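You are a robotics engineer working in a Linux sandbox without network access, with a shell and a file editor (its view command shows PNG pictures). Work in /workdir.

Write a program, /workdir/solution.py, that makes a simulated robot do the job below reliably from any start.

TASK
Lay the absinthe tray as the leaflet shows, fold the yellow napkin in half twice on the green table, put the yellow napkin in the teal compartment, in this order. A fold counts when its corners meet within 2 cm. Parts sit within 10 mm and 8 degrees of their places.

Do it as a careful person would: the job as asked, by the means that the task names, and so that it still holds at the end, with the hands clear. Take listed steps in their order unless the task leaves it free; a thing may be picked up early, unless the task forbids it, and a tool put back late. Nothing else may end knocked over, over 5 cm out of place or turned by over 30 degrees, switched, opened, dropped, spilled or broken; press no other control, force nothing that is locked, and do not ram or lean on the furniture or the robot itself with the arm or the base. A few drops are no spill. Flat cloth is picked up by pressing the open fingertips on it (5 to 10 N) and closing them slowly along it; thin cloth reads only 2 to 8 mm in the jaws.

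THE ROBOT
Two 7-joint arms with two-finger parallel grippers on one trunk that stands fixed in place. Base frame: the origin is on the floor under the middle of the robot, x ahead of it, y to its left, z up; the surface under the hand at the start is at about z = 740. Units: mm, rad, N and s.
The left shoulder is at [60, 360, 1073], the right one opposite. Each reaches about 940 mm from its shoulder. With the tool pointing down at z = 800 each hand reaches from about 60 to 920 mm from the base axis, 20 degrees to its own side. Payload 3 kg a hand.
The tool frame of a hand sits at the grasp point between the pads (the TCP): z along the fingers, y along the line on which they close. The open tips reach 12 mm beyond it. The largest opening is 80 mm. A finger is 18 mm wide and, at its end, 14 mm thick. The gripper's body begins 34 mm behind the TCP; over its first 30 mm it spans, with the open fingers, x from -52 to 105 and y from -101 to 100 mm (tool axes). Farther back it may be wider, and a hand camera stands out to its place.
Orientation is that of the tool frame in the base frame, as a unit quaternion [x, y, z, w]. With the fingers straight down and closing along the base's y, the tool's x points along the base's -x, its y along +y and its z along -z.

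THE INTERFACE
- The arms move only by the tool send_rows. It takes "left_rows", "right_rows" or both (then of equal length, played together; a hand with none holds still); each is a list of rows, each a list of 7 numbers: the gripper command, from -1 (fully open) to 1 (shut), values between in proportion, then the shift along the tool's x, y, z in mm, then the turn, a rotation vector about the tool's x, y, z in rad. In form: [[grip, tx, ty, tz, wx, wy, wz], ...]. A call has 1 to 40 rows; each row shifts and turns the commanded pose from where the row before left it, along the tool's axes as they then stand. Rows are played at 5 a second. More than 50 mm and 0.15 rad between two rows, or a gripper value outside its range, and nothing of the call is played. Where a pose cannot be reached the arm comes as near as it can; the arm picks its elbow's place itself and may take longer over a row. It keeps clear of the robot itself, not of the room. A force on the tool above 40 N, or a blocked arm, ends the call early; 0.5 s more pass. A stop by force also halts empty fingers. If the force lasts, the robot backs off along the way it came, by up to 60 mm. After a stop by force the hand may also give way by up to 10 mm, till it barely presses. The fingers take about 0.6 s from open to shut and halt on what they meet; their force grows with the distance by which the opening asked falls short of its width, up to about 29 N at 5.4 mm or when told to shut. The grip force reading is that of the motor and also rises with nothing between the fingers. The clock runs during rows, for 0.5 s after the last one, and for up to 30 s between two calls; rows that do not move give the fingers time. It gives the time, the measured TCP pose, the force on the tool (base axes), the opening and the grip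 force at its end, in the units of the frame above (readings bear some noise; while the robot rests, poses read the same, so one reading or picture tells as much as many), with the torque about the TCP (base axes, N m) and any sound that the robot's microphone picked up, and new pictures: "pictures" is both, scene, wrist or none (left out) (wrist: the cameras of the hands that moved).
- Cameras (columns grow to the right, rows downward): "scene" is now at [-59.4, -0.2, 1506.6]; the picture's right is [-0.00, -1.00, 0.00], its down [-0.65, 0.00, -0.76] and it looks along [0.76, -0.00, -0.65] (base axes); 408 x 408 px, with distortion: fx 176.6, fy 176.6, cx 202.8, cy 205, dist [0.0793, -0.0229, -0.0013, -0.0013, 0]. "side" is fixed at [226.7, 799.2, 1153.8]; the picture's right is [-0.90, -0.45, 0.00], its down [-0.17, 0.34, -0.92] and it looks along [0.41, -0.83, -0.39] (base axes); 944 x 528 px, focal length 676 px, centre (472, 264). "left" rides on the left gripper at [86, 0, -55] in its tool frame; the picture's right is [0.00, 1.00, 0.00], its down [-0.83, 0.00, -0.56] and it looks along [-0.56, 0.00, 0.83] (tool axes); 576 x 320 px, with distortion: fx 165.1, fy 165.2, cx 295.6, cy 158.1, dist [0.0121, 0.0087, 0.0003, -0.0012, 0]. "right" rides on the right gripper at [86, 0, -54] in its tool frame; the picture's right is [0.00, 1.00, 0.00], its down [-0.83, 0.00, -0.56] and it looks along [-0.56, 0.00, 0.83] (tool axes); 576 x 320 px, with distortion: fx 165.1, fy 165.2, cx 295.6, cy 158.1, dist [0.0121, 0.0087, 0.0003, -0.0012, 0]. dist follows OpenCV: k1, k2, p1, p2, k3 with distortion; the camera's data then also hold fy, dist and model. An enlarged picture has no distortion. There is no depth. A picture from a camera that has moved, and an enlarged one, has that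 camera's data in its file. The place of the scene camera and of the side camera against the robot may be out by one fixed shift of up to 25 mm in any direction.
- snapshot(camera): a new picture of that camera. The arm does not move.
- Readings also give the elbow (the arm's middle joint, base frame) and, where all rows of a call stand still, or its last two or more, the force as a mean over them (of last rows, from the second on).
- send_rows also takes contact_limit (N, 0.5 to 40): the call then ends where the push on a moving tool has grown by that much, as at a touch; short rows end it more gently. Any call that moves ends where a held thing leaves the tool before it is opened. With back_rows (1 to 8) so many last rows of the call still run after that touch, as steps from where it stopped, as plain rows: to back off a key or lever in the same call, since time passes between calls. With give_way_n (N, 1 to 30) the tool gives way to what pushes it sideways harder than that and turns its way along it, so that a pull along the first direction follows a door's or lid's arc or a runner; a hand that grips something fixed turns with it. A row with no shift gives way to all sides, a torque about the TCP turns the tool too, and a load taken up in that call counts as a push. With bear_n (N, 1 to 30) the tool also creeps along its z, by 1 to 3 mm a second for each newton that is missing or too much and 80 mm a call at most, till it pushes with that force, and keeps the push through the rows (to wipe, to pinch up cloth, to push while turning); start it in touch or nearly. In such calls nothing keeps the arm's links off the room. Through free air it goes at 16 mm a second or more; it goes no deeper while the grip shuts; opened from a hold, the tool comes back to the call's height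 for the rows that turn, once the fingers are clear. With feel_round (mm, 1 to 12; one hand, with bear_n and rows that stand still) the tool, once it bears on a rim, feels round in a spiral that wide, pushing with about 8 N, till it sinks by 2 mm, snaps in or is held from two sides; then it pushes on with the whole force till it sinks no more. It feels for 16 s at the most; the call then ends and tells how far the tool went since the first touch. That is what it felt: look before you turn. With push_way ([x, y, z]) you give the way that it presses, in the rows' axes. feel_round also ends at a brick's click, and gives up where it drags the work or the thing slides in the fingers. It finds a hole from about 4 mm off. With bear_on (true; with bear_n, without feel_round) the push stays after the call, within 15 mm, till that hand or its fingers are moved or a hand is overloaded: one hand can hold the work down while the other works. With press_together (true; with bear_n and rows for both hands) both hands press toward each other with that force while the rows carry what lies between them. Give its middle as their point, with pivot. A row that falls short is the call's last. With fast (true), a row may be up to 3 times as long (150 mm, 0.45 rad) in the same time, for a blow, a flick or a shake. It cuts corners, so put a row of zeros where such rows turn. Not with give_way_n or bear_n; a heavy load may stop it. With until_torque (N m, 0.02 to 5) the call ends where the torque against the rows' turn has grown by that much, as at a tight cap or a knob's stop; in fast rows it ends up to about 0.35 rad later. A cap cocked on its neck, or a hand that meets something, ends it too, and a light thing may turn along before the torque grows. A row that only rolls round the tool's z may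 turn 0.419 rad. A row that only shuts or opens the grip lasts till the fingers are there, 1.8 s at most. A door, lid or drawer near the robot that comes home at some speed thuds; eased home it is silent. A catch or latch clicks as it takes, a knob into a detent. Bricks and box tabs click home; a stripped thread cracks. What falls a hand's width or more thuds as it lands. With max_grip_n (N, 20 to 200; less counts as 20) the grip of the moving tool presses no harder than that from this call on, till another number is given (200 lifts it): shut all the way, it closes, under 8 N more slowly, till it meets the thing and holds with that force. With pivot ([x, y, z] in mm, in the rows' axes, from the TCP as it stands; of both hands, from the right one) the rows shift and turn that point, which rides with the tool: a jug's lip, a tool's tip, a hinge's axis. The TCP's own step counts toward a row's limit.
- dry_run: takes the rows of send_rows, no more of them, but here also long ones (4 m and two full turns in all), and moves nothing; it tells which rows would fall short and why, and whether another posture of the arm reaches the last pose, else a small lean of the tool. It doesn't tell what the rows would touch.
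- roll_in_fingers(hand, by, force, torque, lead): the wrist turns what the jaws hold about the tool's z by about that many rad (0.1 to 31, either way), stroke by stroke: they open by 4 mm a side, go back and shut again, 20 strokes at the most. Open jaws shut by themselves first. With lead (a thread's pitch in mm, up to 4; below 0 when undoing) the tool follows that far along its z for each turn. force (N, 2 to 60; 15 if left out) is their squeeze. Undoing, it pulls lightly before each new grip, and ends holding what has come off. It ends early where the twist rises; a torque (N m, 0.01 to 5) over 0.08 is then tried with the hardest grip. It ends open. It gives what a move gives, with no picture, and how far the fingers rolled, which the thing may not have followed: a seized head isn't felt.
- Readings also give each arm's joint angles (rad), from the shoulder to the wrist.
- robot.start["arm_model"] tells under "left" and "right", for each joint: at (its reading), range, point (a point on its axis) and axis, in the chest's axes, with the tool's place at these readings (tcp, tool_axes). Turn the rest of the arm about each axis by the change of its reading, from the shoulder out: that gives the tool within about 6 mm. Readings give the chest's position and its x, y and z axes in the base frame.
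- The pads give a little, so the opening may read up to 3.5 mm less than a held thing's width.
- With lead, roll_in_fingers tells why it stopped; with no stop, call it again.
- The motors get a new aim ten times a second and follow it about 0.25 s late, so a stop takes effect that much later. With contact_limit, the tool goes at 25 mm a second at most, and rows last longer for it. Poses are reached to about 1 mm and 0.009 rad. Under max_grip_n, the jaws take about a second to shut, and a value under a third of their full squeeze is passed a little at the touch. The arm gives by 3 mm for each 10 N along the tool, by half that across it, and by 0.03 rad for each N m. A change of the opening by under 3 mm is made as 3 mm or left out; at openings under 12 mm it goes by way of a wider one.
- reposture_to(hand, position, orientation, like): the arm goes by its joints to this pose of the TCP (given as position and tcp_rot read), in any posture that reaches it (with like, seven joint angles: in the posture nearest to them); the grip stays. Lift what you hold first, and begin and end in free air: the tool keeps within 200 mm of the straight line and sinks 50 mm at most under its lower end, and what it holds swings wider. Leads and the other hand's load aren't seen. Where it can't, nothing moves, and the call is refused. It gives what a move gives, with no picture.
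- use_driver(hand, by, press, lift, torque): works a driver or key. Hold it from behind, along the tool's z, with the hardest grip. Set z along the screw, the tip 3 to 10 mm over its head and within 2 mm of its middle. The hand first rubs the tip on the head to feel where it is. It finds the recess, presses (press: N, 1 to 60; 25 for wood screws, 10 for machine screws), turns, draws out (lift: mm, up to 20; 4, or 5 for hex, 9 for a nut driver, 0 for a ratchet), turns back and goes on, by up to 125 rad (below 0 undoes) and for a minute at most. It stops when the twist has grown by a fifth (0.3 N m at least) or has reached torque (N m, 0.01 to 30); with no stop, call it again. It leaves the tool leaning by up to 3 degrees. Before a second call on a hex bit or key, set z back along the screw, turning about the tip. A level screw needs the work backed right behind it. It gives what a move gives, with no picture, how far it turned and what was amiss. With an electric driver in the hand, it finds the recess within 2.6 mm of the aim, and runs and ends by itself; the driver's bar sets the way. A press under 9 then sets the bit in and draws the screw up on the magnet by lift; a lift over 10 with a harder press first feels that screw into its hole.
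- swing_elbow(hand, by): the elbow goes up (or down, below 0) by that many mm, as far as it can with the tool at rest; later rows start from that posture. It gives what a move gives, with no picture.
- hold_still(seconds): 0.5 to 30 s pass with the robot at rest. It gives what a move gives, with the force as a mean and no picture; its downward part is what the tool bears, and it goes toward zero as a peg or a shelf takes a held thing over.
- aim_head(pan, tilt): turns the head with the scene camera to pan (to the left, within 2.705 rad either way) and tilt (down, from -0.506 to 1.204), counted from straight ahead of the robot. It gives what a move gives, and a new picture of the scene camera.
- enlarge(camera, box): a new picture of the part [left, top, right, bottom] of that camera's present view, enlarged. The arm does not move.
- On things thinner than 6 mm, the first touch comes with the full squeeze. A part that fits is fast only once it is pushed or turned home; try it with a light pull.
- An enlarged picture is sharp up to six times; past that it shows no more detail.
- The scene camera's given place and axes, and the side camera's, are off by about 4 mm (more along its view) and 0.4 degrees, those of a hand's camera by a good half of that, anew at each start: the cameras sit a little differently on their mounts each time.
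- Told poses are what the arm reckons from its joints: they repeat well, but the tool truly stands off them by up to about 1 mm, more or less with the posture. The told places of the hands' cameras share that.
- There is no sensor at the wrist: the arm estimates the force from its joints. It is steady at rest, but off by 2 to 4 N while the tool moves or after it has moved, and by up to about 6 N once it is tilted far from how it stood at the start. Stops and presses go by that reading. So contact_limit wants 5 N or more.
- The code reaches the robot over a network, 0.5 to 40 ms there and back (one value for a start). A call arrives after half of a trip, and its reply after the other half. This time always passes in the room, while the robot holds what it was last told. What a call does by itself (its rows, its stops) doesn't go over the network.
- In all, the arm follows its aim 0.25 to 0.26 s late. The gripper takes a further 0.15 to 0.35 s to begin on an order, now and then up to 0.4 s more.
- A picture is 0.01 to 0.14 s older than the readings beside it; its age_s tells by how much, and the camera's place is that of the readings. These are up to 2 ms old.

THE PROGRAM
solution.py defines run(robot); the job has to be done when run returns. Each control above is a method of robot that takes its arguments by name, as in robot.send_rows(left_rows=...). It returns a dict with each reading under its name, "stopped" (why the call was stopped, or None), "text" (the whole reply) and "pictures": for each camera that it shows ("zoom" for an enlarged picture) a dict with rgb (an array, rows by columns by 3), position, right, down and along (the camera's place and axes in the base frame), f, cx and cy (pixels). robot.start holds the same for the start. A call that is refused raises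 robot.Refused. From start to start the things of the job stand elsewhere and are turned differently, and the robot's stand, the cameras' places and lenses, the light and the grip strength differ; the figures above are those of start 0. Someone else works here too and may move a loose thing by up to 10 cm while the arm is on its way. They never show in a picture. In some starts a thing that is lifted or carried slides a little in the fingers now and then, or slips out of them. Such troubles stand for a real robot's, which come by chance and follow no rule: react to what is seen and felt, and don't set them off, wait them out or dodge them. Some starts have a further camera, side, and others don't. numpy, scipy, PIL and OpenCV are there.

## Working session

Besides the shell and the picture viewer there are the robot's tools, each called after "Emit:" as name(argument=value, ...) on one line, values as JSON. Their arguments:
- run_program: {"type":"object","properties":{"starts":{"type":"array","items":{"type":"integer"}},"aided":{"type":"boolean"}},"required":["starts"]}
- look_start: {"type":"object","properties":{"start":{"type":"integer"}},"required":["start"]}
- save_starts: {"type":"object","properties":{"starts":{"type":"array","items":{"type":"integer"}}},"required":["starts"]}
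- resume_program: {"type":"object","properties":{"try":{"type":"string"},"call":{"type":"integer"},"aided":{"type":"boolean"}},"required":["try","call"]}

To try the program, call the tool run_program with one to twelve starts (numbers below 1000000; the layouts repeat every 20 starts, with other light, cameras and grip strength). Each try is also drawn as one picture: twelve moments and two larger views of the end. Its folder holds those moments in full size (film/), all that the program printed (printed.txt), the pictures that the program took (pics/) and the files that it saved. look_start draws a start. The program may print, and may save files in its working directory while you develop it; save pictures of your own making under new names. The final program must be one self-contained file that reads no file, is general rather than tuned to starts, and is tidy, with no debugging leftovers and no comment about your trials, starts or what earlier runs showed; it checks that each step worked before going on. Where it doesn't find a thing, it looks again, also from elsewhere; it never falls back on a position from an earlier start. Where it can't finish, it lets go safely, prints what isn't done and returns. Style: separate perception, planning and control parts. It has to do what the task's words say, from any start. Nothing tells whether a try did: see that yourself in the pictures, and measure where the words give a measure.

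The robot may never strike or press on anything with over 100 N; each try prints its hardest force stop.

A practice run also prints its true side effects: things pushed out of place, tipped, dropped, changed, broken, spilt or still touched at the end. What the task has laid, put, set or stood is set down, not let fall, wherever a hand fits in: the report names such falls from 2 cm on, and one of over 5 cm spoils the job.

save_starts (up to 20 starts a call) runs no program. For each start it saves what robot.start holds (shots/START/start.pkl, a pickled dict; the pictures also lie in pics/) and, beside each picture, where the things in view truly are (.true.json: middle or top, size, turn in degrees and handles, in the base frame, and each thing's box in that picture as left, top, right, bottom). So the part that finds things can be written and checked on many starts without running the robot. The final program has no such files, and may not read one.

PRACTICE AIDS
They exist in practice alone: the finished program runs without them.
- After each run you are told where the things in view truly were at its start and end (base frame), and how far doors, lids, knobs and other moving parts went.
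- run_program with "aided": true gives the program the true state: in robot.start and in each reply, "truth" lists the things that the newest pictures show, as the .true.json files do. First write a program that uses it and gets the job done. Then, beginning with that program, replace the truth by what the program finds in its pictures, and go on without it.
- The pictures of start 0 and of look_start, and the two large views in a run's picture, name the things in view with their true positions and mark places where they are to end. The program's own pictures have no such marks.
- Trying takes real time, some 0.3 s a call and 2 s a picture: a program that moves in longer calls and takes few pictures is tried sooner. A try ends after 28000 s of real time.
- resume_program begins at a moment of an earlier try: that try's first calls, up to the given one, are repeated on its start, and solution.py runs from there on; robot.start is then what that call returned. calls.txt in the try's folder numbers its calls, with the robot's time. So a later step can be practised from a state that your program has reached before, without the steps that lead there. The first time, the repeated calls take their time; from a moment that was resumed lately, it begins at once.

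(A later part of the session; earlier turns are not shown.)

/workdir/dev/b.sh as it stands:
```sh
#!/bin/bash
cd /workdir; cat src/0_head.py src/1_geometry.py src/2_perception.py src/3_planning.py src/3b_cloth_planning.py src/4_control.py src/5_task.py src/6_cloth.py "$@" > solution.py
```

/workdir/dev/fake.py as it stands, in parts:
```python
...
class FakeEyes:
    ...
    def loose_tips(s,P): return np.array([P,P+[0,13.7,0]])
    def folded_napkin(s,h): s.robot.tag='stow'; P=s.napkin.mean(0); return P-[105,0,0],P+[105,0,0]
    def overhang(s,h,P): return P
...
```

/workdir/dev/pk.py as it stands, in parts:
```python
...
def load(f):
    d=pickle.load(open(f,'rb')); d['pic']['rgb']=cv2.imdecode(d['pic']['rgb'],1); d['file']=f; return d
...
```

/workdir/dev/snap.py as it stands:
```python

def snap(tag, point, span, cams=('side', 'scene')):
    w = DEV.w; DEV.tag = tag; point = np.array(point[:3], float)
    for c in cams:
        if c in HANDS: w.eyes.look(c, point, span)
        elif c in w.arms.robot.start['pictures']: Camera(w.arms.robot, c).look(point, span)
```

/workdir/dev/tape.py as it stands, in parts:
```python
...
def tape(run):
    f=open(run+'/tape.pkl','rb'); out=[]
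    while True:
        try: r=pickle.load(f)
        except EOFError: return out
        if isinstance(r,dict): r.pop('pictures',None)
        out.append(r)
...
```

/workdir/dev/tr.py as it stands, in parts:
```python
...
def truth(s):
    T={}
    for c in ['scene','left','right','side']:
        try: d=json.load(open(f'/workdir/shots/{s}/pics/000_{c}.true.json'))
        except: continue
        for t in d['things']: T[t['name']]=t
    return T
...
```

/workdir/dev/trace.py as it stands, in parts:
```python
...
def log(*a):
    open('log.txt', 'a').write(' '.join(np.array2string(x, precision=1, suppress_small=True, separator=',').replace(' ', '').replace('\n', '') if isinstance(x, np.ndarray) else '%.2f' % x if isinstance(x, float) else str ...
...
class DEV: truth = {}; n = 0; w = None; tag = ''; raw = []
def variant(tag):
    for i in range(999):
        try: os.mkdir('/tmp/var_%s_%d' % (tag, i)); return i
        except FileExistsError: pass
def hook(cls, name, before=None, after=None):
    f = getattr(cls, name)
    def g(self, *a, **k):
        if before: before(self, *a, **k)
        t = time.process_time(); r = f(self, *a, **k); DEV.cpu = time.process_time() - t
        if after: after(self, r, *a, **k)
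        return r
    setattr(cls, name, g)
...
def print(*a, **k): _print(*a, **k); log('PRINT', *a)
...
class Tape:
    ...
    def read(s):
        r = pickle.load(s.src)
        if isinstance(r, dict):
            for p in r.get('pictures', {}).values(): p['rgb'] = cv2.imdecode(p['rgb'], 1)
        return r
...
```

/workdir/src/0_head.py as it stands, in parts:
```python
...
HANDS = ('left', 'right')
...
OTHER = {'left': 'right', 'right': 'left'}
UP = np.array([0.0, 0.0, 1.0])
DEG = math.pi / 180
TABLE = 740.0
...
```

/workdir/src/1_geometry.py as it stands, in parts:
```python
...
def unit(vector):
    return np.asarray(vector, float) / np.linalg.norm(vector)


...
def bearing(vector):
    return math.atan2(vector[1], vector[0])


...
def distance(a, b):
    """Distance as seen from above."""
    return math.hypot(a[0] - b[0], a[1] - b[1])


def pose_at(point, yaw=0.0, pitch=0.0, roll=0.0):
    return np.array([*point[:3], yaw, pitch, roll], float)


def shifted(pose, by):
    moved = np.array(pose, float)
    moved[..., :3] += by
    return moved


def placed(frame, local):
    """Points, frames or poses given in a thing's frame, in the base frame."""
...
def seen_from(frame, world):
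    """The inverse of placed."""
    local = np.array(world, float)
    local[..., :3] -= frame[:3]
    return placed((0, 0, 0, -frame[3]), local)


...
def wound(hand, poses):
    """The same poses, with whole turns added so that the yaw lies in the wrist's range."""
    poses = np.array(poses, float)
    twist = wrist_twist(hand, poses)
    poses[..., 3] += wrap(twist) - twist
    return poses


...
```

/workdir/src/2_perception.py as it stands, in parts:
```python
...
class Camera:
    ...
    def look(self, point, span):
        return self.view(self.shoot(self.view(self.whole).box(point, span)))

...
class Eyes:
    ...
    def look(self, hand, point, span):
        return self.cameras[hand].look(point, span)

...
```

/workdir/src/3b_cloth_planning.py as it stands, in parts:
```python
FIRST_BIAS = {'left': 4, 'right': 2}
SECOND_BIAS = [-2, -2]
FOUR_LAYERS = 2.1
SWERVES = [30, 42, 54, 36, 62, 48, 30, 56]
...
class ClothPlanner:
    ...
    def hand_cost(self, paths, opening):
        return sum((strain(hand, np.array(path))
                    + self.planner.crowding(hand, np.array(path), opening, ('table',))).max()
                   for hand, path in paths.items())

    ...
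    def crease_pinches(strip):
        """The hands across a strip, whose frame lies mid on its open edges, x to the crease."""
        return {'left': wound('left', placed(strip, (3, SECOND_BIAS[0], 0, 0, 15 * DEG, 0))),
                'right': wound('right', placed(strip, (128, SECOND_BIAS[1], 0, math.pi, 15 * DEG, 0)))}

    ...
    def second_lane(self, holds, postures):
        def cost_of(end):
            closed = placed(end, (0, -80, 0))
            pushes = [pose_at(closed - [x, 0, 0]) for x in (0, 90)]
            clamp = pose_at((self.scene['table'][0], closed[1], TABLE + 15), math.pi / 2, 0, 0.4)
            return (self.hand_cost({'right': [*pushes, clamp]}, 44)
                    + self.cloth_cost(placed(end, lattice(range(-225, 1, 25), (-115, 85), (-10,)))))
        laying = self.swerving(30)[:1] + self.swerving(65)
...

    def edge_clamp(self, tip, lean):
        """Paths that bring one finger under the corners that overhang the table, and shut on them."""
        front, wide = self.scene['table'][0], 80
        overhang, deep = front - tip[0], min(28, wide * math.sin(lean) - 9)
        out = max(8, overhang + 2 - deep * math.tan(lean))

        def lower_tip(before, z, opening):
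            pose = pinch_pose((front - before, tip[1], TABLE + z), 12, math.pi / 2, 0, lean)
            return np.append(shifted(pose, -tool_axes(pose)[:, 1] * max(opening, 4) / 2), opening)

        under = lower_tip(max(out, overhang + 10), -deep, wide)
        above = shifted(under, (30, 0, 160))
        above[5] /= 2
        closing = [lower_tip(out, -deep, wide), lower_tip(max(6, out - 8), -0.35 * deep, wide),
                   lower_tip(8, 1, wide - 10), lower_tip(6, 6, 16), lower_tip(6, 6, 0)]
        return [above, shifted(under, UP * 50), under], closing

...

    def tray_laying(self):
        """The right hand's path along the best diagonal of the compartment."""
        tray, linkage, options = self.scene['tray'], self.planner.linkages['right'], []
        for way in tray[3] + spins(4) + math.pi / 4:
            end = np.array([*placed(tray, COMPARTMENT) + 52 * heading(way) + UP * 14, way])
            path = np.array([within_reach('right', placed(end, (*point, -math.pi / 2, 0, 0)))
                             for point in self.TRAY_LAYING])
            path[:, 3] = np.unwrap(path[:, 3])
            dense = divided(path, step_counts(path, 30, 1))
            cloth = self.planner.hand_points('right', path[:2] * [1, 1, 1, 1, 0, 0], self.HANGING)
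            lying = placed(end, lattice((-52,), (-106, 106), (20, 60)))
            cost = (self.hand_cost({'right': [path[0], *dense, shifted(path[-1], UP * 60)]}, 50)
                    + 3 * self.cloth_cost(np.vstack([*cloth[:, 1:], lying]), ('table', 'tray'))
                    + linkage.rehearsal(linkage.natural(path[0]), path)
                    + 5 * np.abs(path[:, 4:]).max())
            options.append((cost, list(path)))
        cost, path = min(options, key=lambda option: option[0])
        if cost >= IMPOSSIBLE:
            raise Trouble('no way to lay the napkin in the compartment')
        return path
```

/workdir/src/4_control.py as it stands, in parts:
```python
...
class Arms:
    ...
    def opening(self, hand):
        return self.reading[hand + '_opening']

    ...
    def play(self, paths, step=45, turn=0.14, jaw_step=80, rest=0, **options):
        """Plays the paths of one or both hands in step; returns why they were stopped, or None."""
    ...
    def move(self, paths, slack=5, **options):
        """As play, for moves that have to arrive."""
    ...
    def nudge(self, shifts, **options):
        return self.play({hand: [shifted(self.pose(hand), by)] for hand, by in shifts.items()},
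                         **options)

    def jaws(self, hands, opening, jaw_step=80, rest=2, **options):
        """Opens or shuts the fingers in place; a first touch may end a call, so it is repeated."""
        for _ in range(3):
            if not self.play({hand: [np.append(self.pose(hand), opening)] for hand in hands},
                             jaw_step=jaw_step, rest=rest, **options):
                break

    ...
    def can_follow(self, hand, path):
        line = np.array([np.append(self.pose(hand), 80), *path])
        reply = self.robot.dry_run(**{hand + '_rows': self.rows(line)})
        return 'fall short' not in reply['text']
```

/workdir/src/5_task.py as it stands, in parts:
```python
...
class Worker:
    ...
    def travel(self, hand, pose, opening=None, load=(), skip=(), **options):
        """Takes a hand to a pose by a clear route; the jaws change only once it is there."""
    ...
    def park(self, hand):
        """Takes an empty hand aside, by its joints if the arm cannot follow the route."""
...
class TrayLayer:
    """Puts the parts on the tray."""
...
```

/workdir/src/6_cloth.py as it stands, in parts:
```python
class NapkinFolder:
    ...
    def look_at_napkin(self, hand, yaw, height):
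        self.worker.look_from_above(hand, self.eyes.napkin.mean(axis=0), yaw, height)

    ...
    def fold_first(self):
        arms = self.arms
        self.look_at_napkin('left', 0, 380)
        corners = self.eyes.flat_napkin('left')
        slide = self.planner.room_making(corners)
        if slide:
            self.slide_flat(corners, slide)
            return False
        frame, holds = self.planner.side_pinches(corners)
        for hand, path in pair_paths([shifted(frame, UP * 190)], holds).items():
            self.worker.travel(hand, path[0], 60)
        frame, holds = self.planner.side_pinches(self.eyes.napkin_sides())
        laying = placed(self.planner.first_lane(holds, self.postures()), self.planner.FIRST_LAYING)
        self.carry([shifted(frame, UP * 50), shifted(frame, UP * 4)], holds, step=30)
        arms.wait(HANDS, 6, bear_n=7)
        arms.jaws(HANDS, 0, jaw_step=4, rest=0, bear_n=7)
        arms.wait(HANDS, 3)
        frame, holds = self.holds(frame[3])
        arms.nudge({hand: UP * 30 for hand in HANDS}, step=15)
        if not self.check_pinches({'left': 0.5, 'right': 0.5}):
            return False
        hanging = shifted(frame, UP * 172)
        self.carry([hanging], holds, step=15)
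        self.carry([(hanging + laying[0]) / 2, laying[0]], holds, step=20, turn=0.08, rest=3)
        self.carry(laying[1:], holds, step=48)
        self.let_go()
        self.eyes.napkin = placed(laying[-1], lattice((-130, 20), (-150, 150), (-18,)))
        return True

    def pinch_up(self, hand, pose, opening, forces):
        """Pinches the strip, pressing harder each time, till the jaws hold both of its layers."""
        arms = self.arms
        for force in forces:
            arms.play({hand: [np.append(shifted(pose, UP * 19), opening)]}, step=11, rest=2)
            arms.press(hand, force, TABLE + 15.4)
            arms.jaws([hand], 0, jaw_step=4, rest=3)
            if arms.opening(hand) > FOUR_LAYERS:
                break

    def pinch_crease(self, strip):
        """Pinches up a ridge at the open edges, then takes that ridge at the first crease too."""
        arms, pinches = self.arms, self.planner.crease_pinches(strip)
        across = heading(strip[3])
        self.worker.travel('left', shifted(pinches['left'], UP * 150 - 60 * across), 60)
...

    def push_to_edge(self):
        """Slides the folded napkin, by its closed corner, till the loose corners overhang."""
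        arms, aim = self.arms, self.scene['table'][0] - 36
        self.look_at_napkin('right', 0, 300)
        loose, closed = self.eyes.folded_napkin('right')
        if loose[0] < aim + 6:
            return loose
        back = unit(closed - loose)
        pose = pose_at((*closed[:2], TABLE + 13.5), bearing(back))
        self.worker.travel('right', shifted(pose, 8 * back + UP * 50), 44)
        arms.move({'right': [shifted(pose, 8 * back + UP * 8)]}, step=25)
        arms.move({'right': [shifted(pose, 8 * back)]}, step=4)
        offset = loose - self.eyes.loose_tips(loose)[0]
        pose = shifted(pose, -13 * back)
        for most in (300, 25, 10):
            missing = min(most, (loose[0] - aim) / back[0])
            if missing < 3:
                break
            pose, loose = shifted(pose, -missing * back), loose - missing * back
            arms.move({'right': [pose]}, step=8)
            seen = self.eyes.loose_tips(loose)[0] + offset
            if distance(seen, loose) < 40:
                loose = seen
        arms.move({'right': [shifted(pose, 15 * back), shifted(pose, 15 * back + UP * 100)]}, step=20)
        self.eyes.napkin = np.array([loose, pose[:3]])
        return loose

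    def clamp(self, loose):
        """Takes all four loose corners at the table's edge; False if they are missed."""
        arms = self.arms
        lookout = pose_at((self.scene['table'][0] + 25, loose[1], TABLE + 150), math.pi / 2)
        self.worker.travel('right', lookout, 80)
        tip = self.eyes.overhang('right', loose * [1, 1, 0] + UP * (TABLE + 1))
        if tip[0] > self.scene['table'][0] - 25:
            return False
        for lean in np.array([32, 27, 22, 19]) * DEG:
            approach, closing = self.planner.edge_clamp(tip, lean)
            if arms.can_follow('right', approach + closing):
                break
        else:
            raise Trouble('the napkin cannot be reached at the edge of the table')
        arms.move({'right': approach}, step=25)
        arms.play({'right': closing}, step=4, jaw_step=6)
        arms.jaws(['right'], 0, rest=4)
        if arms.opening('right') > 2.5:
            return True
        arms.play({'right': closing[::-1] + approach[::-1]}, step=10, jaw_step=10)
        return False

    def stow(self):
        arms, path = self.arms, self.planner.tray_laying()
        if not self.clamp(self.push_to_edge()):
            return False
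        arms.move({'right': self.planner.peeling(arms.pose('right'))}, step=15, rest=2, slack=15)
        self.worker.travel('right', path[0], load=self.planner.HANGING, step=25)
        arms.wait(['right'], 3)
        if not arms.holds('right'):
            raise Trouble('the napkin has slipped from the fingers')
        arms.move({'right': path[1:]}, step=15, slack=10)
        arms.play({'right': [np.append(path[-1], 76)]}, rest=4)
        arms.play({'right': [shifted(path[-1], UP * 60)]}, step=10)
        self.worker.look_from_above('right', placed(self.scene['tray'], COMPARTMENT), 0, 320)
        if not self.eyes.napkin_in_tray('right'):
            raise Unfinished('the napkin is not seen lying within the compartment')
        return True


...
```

```bash
cd /workdir; cat dev/tape.py; python3 - <<'E'
import pickle,numpy as np
def show(run,a,b):
    f=open('/workdir/runs/%s/tape.pkl'%run,'rb'); n=0; print(run)
    calls=open('/workdir/runs/%s/calls.txt'%run).read().split('\n')
    while n<=b:
        r=pickle.load(f)
        if n>=a and isinstance(r,dict) and 'left_opening' in r:
            print(n,'t%.1f'%r['time_s'],' | '.join('%s z%.1f o%.1f g%.1f F%s'%(h[0],r[h+'_position'][2],r[h+'_opening'],r[h+'_finger_force'],np.round(r[h+'_contact_force'],1)) for h in('left','right')),str(r['stopped'])[:50])
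        n+=1
show('066_start432',166,179); show('066_start430',149,162); show('066_start434',162,176); show('066_start435',160,175)
E
```

```text
import pickle,re,sys,glob,numpy as np
np.set_printoptions(precision=1,suppress=True,linewidth=200)
def tape(run):
    f=open(run+'/tape.pkl','rb'); out=[]
    while True:
        try: r=pickle.load(f)
        except EOFError: return out
        if isinstance(r,dict): r.pop('pictures',None)
        out.append(r)
def marks(run,pat): return [int(l.rsplit('#',1)[1]) for l in open(run+'/log.txt') if re.search(pat,l)]
066_start432
166 t338.8 l z801.0 o59.8 g0.1 F[-0.5  1.5 -0.6] | r z822.9 o46.4 g0.0 F[ 0.9  0.9 -0.6] None
167 t339.9 l z764.9 o59.8 g0.1 F[1.2 0.9 0.3] | r z781.8 o46.4 g0.0 F[ 1.1  0.4 -0.9] None
168 t341.0 l z759.8 o59.8 g0.0 F[0.8 0.3 0. ] | r z781.9 o46.4 g0.1 F[ 1.   0.7 -0.9] None
169 t342.4 l z755.6 o59.8 g0.0 F[0.7 1.7 1.4] | r z781.9 o46.4 g0.1 F[ 1.1  0.6 -0.9] None
170 t343.5 l z755.4 o59.8 g0.0 F[-1.   2.2  9.3] | r z782.0 o46.4 g0.1 F[ 1.   0.7 -0.9] None
171 t350.5 l z755.3 o13.6 g12.4 F[-0.6  1.2  9.2] | r z782.0 o46.4 g0.0 F[ 1.5  0.6 -2.2] None
172 t352.0 l z781.3 o2.9 g14.4 F[ 0.5  0.  -1.6] | r z781.9 o46.4 g0.1 F[ 1.4  0.7 -2.2] None
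173 t353.4 l z781.3 o2.9 g14.4 F[ 1.1  0.3 -1.8] | r z760.2 o46.4 g0.1 F[ 1.2 -0.9 -0.1] None
174 t355.5 l z781.3 o2.9 g13.8 F[ 1.3  0.3 -1.8] | r z755.6 o45.5 g0.1 F[1.2 0.9 3.2] None
175 t356.6 l z781.3 o2.9 g14.1 F[ 1.2  0.1 -1.8] | r z755.6 o45.5 g0.0 F[1.1 0.9 3.1] None
176 t365.9 l z781.1 o2.9 g13.8 F[ 2.4 -1.  -2.3] | r z755.5 o7.5 g9.0 F[0.2 1.1 3.2] None
177 t367.2 l z781.1 o2.9 g13.8 F[ 2.5 -0.9 -2.1] | r z756.6 o2.0 g19.7 F[-0.2  1.4  0.5] None
178 t368.4 l z781.3 o2.9 g14.1 F[ 2.  -0.1 -1.9] | r z780.5 o2.0 g20.2 F[-0.3  1.1 -1.8] None
179 t371.5 l z931.0 o2.9 g13.9 F[ 2.   0.2 -2.3] | r z929.6 o2.0 g20.1 F[-0.8  1.4 -2.3] None
066_start430
149 t300.7 l z800.8 o59.5 g0.0 F[2.1 2.2 1.2] | r z823.1 o46.4 g0.1 F[-1.2 -0.9 -0.1] None
150 t301.6 l z765.3 o59.5 g0.0 F[1.1 1.6 2.4] | r z781.8 o46.4 g0.0 F[0.6 2.  1.4] None
151 t302.7 l z759.6 o59.5 g0.0 F[2.9 1.7 0.5] | r z782.0 o46.4 g0.2 F[0.7 1.9 1.2] None
152 t304.0 l z755.5 o59.5 g0.0 F[1.6 1.1 1.6] | r z782.0 o46.4 g0.0 F[0.9 2.2 1.2] None
153 t305.1 l z755.3 o59.5 g0.0 F[0.6 2.2 7.8] | r z782.0 o46.4 g0.2 F[0.8 1.9 1.3] None
154 t312.5 l z755.5 o2.9 g22.7 F[0.8 2.  8. ] | r z782.0 o46.4 g0.0 F[0.5 1.9 1.1] None
155 t314.0 l z780.6 o2.9 g23.1 F[ 1.4  0.7 -1.9] | r z782.0 o46.4 g0.1 F[0.7 1.8 1. ] None
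156 t315.5 l z780.6 o2.9 g22.9 F[ 2.5  0.1 -1.5] | r z759.6 o46.4 g0.0 F[-0.6  1.4 -0.7] None
157 t316.8 l z780.5 o2.9 g23.4 F[ 2.7  0.1 -1.6] | r z756.0 o46.4 g0.3 F[-1.1  2.2  0.8] None
158 t317.9 l z780.5 o2.9 g22.5 F[ 2.7  0.  -1.5] | r z756.0 o46.4 g0.2 F[-1.1  2.2  0.7] None
159 t326.8 l z780.4 o2.9 g22.5 F[ 3.7 -1.  -1.9] | r z756.1 o7.4 g8.4 F[-1.6  1.4  2.8] None
160 t327.5 l z780.4 o2.9 g23.3 F[ 3.7 -0.9 -1.9] | r z756.3 o6.4 g5.6 F[-0.8  1.2  0.8] None
161 t329.1 l z781.7 o2.9 g23.0 F[ 2.6  1.2 -1.9] | r z781.2 o2.2 g22.7 F[ 1.5  1.4 -1.7] None
162 t332.2 l z930.6 o2.9 g23.1 F[1.9 2.3 0.3] | r z930.4 o2.2 g23.3 F[-0.5 -0.4 -0.3] None
066_start434
162 t335.0 l z800.4 o60.0 g0.1 F[2.2 0.9 0.2] | r z823.4 o46.2 g0.0 F[-1.1  0.6  0.6] None
163 t335.9 l z765.8 o60.0 g0.0 F[ 1.  -0.2  0.7] | r z782.0 o46.2 g0.1 F[-1.3  0.8  0.9] None
164 t337.0 l z759.7 o60.0 g0.0 F[1.4 0.5 1.4] | r z781.7 o46.2 g0.0 F[-1.   0.8  0.3] None
165 t338.4 l z755.6 o60.0 g0.1 F[1.4 0.4 4.3] | r z781.7 o46.2 g0.0 F[-1.   0.9  0.3] None
166 t339.5 l z755.5 o60.0 g0.0 F[0.5 1.  7.5] | r z781.8 o46.2 g0.0 F[-1.1  0.9  0.3] None
167 t344.5 l z756.1 o7.8 g0.7 F[ 1.6 -0.9  0.3] | r z781.7 o46.2 g0.0 F[-0.9  1.   0.1] stopped in row 13 (left hand): the held thing left
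168 t346.2 l z756.2 o2.9 g25.9 F[ 1.5 -1.4 -0.1] | r z781.7 o46.2 g0.1 F[-0.9  1.   0.1] None
169 t347.8 l z784.0 o2.9 g25.9 F[ 3.  -1.5  0.1] | r z781.7 o46.2 g0.2 F[-1.   1.   0.1] None
170 t349.1 l z783.9 o2.9 g26.6 F[ 2.8 -1.3  0.2] | r z760.3 o46.2 g0.1 F[-0.5  0.6  1.6] None
171 t350.4 l z783.9 o2.9 g25.7 F[ 2.9 -1.5  0.1] | r z754.8 o46.2 g0.1 F[0.4 1.6 2.1] None
172 t351.5 l z784.0 o2.9 g26.2 F[ 2.9 -1.4  0.3] | r z754.7 o46.2 g0.1 F[-0.5  1.4  5.2] None
173 t357.3 l z784.0 o2.9 g26.4 F[ 3.  -1.3  0.2] | r z755.2 o3.0 g24.1 F[0.1 0.7 4.7] None
174 t358.1 l z784.0 o2.9 g26.1 F[ 2.9 -1.3  0.4] | r z755.3 o3.0 g24.0 F[0.3 1.  2.2] None
175 t359.2 l z781.2 o2.9 g25.9 F[ 3.6 -1.1  1. ] | r z779.2 o3.0 g24.1 F[-1.   1.2 -2.1] None
176 t362.3 l z930.9 o2.9 g26.0 F[2.4 0.4 1.9] | r z929.9 o3.0 g23.9 F[-0.9  1.2 -0.1] None
066_start435
160 t344.1 l z892.2 o60.1 g0.1 F[-0.9 -0.6  1.1] | r z889.8 o46.5 g0.0 F[ 1.2 -0.5 -0.8] None
161 t345.4 l z800.6 o60.1 g0.0 F[-1.4  0.3  1.4] | r z822.4 o46.5 g0.0 F[ 2.7 -1.8 -0.1] None
162 t346.4 l z765.3 o60.1 g0.0 F[-0.3  0.4  1.1] | r z782.6 o46.5 g0.2 F[ 2.2 -1.3  0.2] None
163 t347.5 l z760.0 o60.1 g0.0 F[-0.8  0.9  1.8] | r z782.2 o46.5 g0.0 F[ 2.4 -0.6  0.1] None
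164 t348.8 l z755.9 o60.1 g0.1 F[-1.6  0.7  4.6] | r z782.2 o46.5 g0.0 F[ 2.3 -0.4  0.1] None
165 t349.9 l z755.8 o60.1 g0.5 F[-2.6  1.2  8.4] | r z782.3 o46.5 g0.1 F[ 2.3 -0.5  0. ] None
166 t355.8 l z755.9 o3.3 g37.2 F[-2.6  0.   9.7] | r z782.3 o46.5 g0.1 F[ 2.3 -0.5  0. ] None
167 t357.3 l z780.8 o3.3 g36.8 F[-0.3  0.3  1.2] | r z782.2 o46.5 g0.1 F[ 2.  -0.7  0.2] None
168 t358.8 l z780.8 o3.3 g36.9 F[-0.4  0.3  1.2] | r z759.8 o46.5 g0.1 F[ 2.  -1.4 -0.1] None
169 t360.1 l z780.7 o3.3 g36.9 F[-0.3  0.1  1.1] | r z755.4 o46.2 g0.0 F[0.8 0.1 2.1] None
170 t361.2 l z780.8 o3.3 g37.3 F[-0.3  0.1  1.2] | r z755.3 o46.2 g0.0 F[0.6 0.1 3.2] None
171 t366.9 l z780.8 o3.3 g37.1 F[-0.3  0.3  1.2] | r z755.9 o3.0 g22.3 F[-0.5  0.8  3. ] None
172 t367.6 l z780.8 o3.3 g36.6 F[-0.4  0.3  1.2] | r z756.0 o3.0 g22.3 F[-0.2  0.7  0.4] None
173 t368.7 l z781.1 o3.3 g36.8 F[-0.5 -0.1  1.1] | r z780.6 o3.0 g22.9 F[ 0.3 -1.4 -0.3] None
174 t371.8 l z931.3 o3.3 g36.9 F[-1.7 -0.2  0.2] | r z929.8 o3.0 g22.5 F[ 1.7 -1.2 -1.2] None
175 t373.8 l z931.8 o3.3 g36.8 F[-0.2 -0.5  0.1] | r z929.1 o3.0 g22.5 F[-0.9  1.9 -1.4] stopped in row 7 (right hand): the force on the to
```

```bash
cd /workdir; python3 - <<'E'
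import re
p='src/3b_cloth_planning.py'; s=open(p).read()
s=s.replace("SECOND_BIAS = [-2, -2]\nFOUR_LAYERS = 2.1","SECOND_AT = {'left': [3, -2], 'right': [120, -5]}\nFOUR_LAYERS = 2.35\nLEANS = [32, 27, 22, 19, 16]")
s=s.replace("(3, SECOND_BIAS[0], 0, 0, 15 * DEG, 0)","(*SECOND_AT['left'], 0, 0, 15 * DEG, 0)").replace("(128, SECOND_BIAS[1], 0, math.pi, 15 * DEG, 0)","(*SECOND_AT['right'], 0, math.pi, 15 * DEG, 0)")
s=s.replace("""            closed = placed(end, (0, -80, 0))
            pushes = [pose_at(closed - [x, 0, 0]) for x in (0, 90)]
            clamp = pose_at((self.scene['table'][0], closed[1], TABLE + 15), math.pi / 2, 0, 0.4)
            return (self.hand_cost({'right': [*pushes, clamp]}, 44)
""","""            closed = placed(end, (15, -90, 0))
            clamp = pose_at((self.scene['table'][0], closed[1], TABLE + 15), math.pi / 2, 0, 0.4)
            return (self.pusher(pose_at(closed))[0] + self.hand_cost({'right': [clamp]}, 44)
""")
s=s.replace('''    def edge_clamp(self, tip, lean):
''','''    def pusher(self, pose):
        """The cost of pushing the folded napkin toward the robot, and the hand to do it."""
        path = [placed(pose[:4], (x, 0, 0, 0, 0, 0)) for x in (15, -90)]
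        return min((self.hand_cost({hand: wound(hand, path)}, 44) + 2 * (hand == 'left'), hand)
                   for hand in HANDS)

    def edge_clamp(self, tip, lean):
''')
s=s.replace('''    def tray_laying(self):
        """The right hand's path along the best diagonal of the compartment."""''','''    def tray_laying(self, skew):
        """The right hand's path along the best diagonal of the compartment."""''')
s=s.replace("placed(end, (*point, -math.pi / 2, 0, 0))","placed(end, (*point, -math.pi / 2 - skew, 0, 0))")
open(p,'w').write(s)
p='src/6_cloth.py'; s=open(p).read()
s=s.replace('''            arms.jaws([hand], 0, jaw_step=4, rest=3)
            if arms.opening(hand) > FOUR_LAYERS:
                break
''','''            arms.jaws([hand], 0, jaw_step=4, rest=3)
            for _ in range(3):
                if arms.opening(hand) > 6:  # a weak grip sticks on the table until it is eased
                    arms.nudge({hand: UP}, rest=3)
            if arms.opening(hand) > FOUR_LAYERS or force == forces[-1]:
                break
            arms.jaws([hand], opening, jaw_step=6)
''')
a=s.index("    def push_to_edge"); b=s.index("    def clamp(")
s=s[:a]+'''    def push_to_edge(self, loose, closed):
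        """Slides the folded napkin, by its closed corner, till the loose corners overhang."""
        arms, aim = self.arms, self.scene['table'][0] - 36
        if loose[0] < aim + 6:
            return loose
        back = unit(closed - loose)
        pose = pose_at((*closed[:2], TABLE + 13.5), bearing(back))
        _, hand = self.planner.pusher(pose)
        self.worker.park(OTHER[hand]) if hand == 'left' else None
        self.worker.travel(hand, shifted(pose, 8 * back + UP * 50), 44)
        arms.move({hand: [shifted(pose, 8 * back + UP * 8)]}, step=25)
        arms.move({hand: [shifted(pose, 8 * back)]}, step=4)
        offset = loose - self.eyes.loose_tips(loose)[0]
        pose = shifted(pose, -13 * back)
        for most in (300, 25, 10):
            missing = min(most, (loose[0] - aim) / back[0])
            if missing < 3:
                break
            pose, loose = shifted(pose, -missing * back), loose - missing * back
            arms.move({hand: [pose]}, step=8)
            seen = self.eyes.loose_tips(loose)[0] + offset
            if distance(seen, loose) < 40:
                loose = seen
        arms.move({hand: [shifted(pose, 15 * back), shifted(pose, 15 * back + UP * 100)]}, step=20)
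        self.eyes.napkin = np.array([loose, pose[:3]])
        return loose

'''.replace(" if hand == 'left' else None","")+s[b:]
s=s.replace('''        self.worker.travel('right', lookout, 80)
''','''        self.worker.park('left')
        self.worker.travel('right', lookout, 80)
''')
s=s.replace('''        for lean in np.array([32, 27, 22, 19]) * DEG:
            approach, closing = self.planner.edge_clamp(tip, lean)
            if arms.can_follow('right', approach + closing):''','''        for lean in np.array(LEANS) * DEG:
            approach, closing = self.planner.edge_clamp(tip, lean)
            if arms.can_follow('right', shifted(approach + closing, (-5, 0, 0))):''')
s=s.replace('''        arms.jaws(['right'], 0, rest=4)
''','''        arms.play({'right': closing[-1:]}, step=4, jaw_step=6, rest=4)
''')
s=s.replace('''        arms, path = self.arms, self.planner.tray_laying()
        if not self.clamp(self.push_to_edge()):
            return False
''','''        arms = self.arms
        self.look_at_napkin('right', 0, 300)
        loose, closed = self.eyes.folded_napkin('right')
        path = self.planner.tray_laying(bearing(closed - loose))
        if not self.clamp(self.push_to_edge(loose, closed)):
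            return False
''')
open(p,'w').write(s)
E
cat > dev/z.py <<'E'

# ---- cloth-only harness with real perception
def skip_tray():
    TrayLayer.lay_next = lambda self: True; DEV.skip = ['cube']
def _hanging(s, holds, postures):
    a = DEV.w.arms; l, r = a.pose('left'), a.pose('right'); m = (l + r)[:3] / 2; DEV.tag = 'tent'; DEV.w.eyes.head.look(m - UP * 90, 300)
    if 'napkin' in DEV.truth: log('NAP tent', seen_from([*m, bearing(l - r) - math.pi / 2], DEV.truth['napkin'])[[0, 3, 2, 1]].round().astype(int), 'span %.1f' % distance(l, r), a.opening('left'), a.opening('right'))
hook(ClothPlanner, 'second_lane', before=_hanging)
E
cat > dev/z1.py <<'E'
def setup():
    skip_tray(); v = variant('z1'); x = (3, 6, 9)[v % 3]; lean = (32, 22, 19, 16)[v // 3 % 4]
    SECOND_AT['left'][0] = x; LEANS[:] = [l for l in LEANS if l <= lean]; del SWERVES[3:]; log('VARIANT', '%d/%d' % (x, lean))
E
bash dev/b.sh dev/trace.py dev/snap.py dev/z.py dev/z1.py; python3 -c "import solution"
```

```text
(no output)
```

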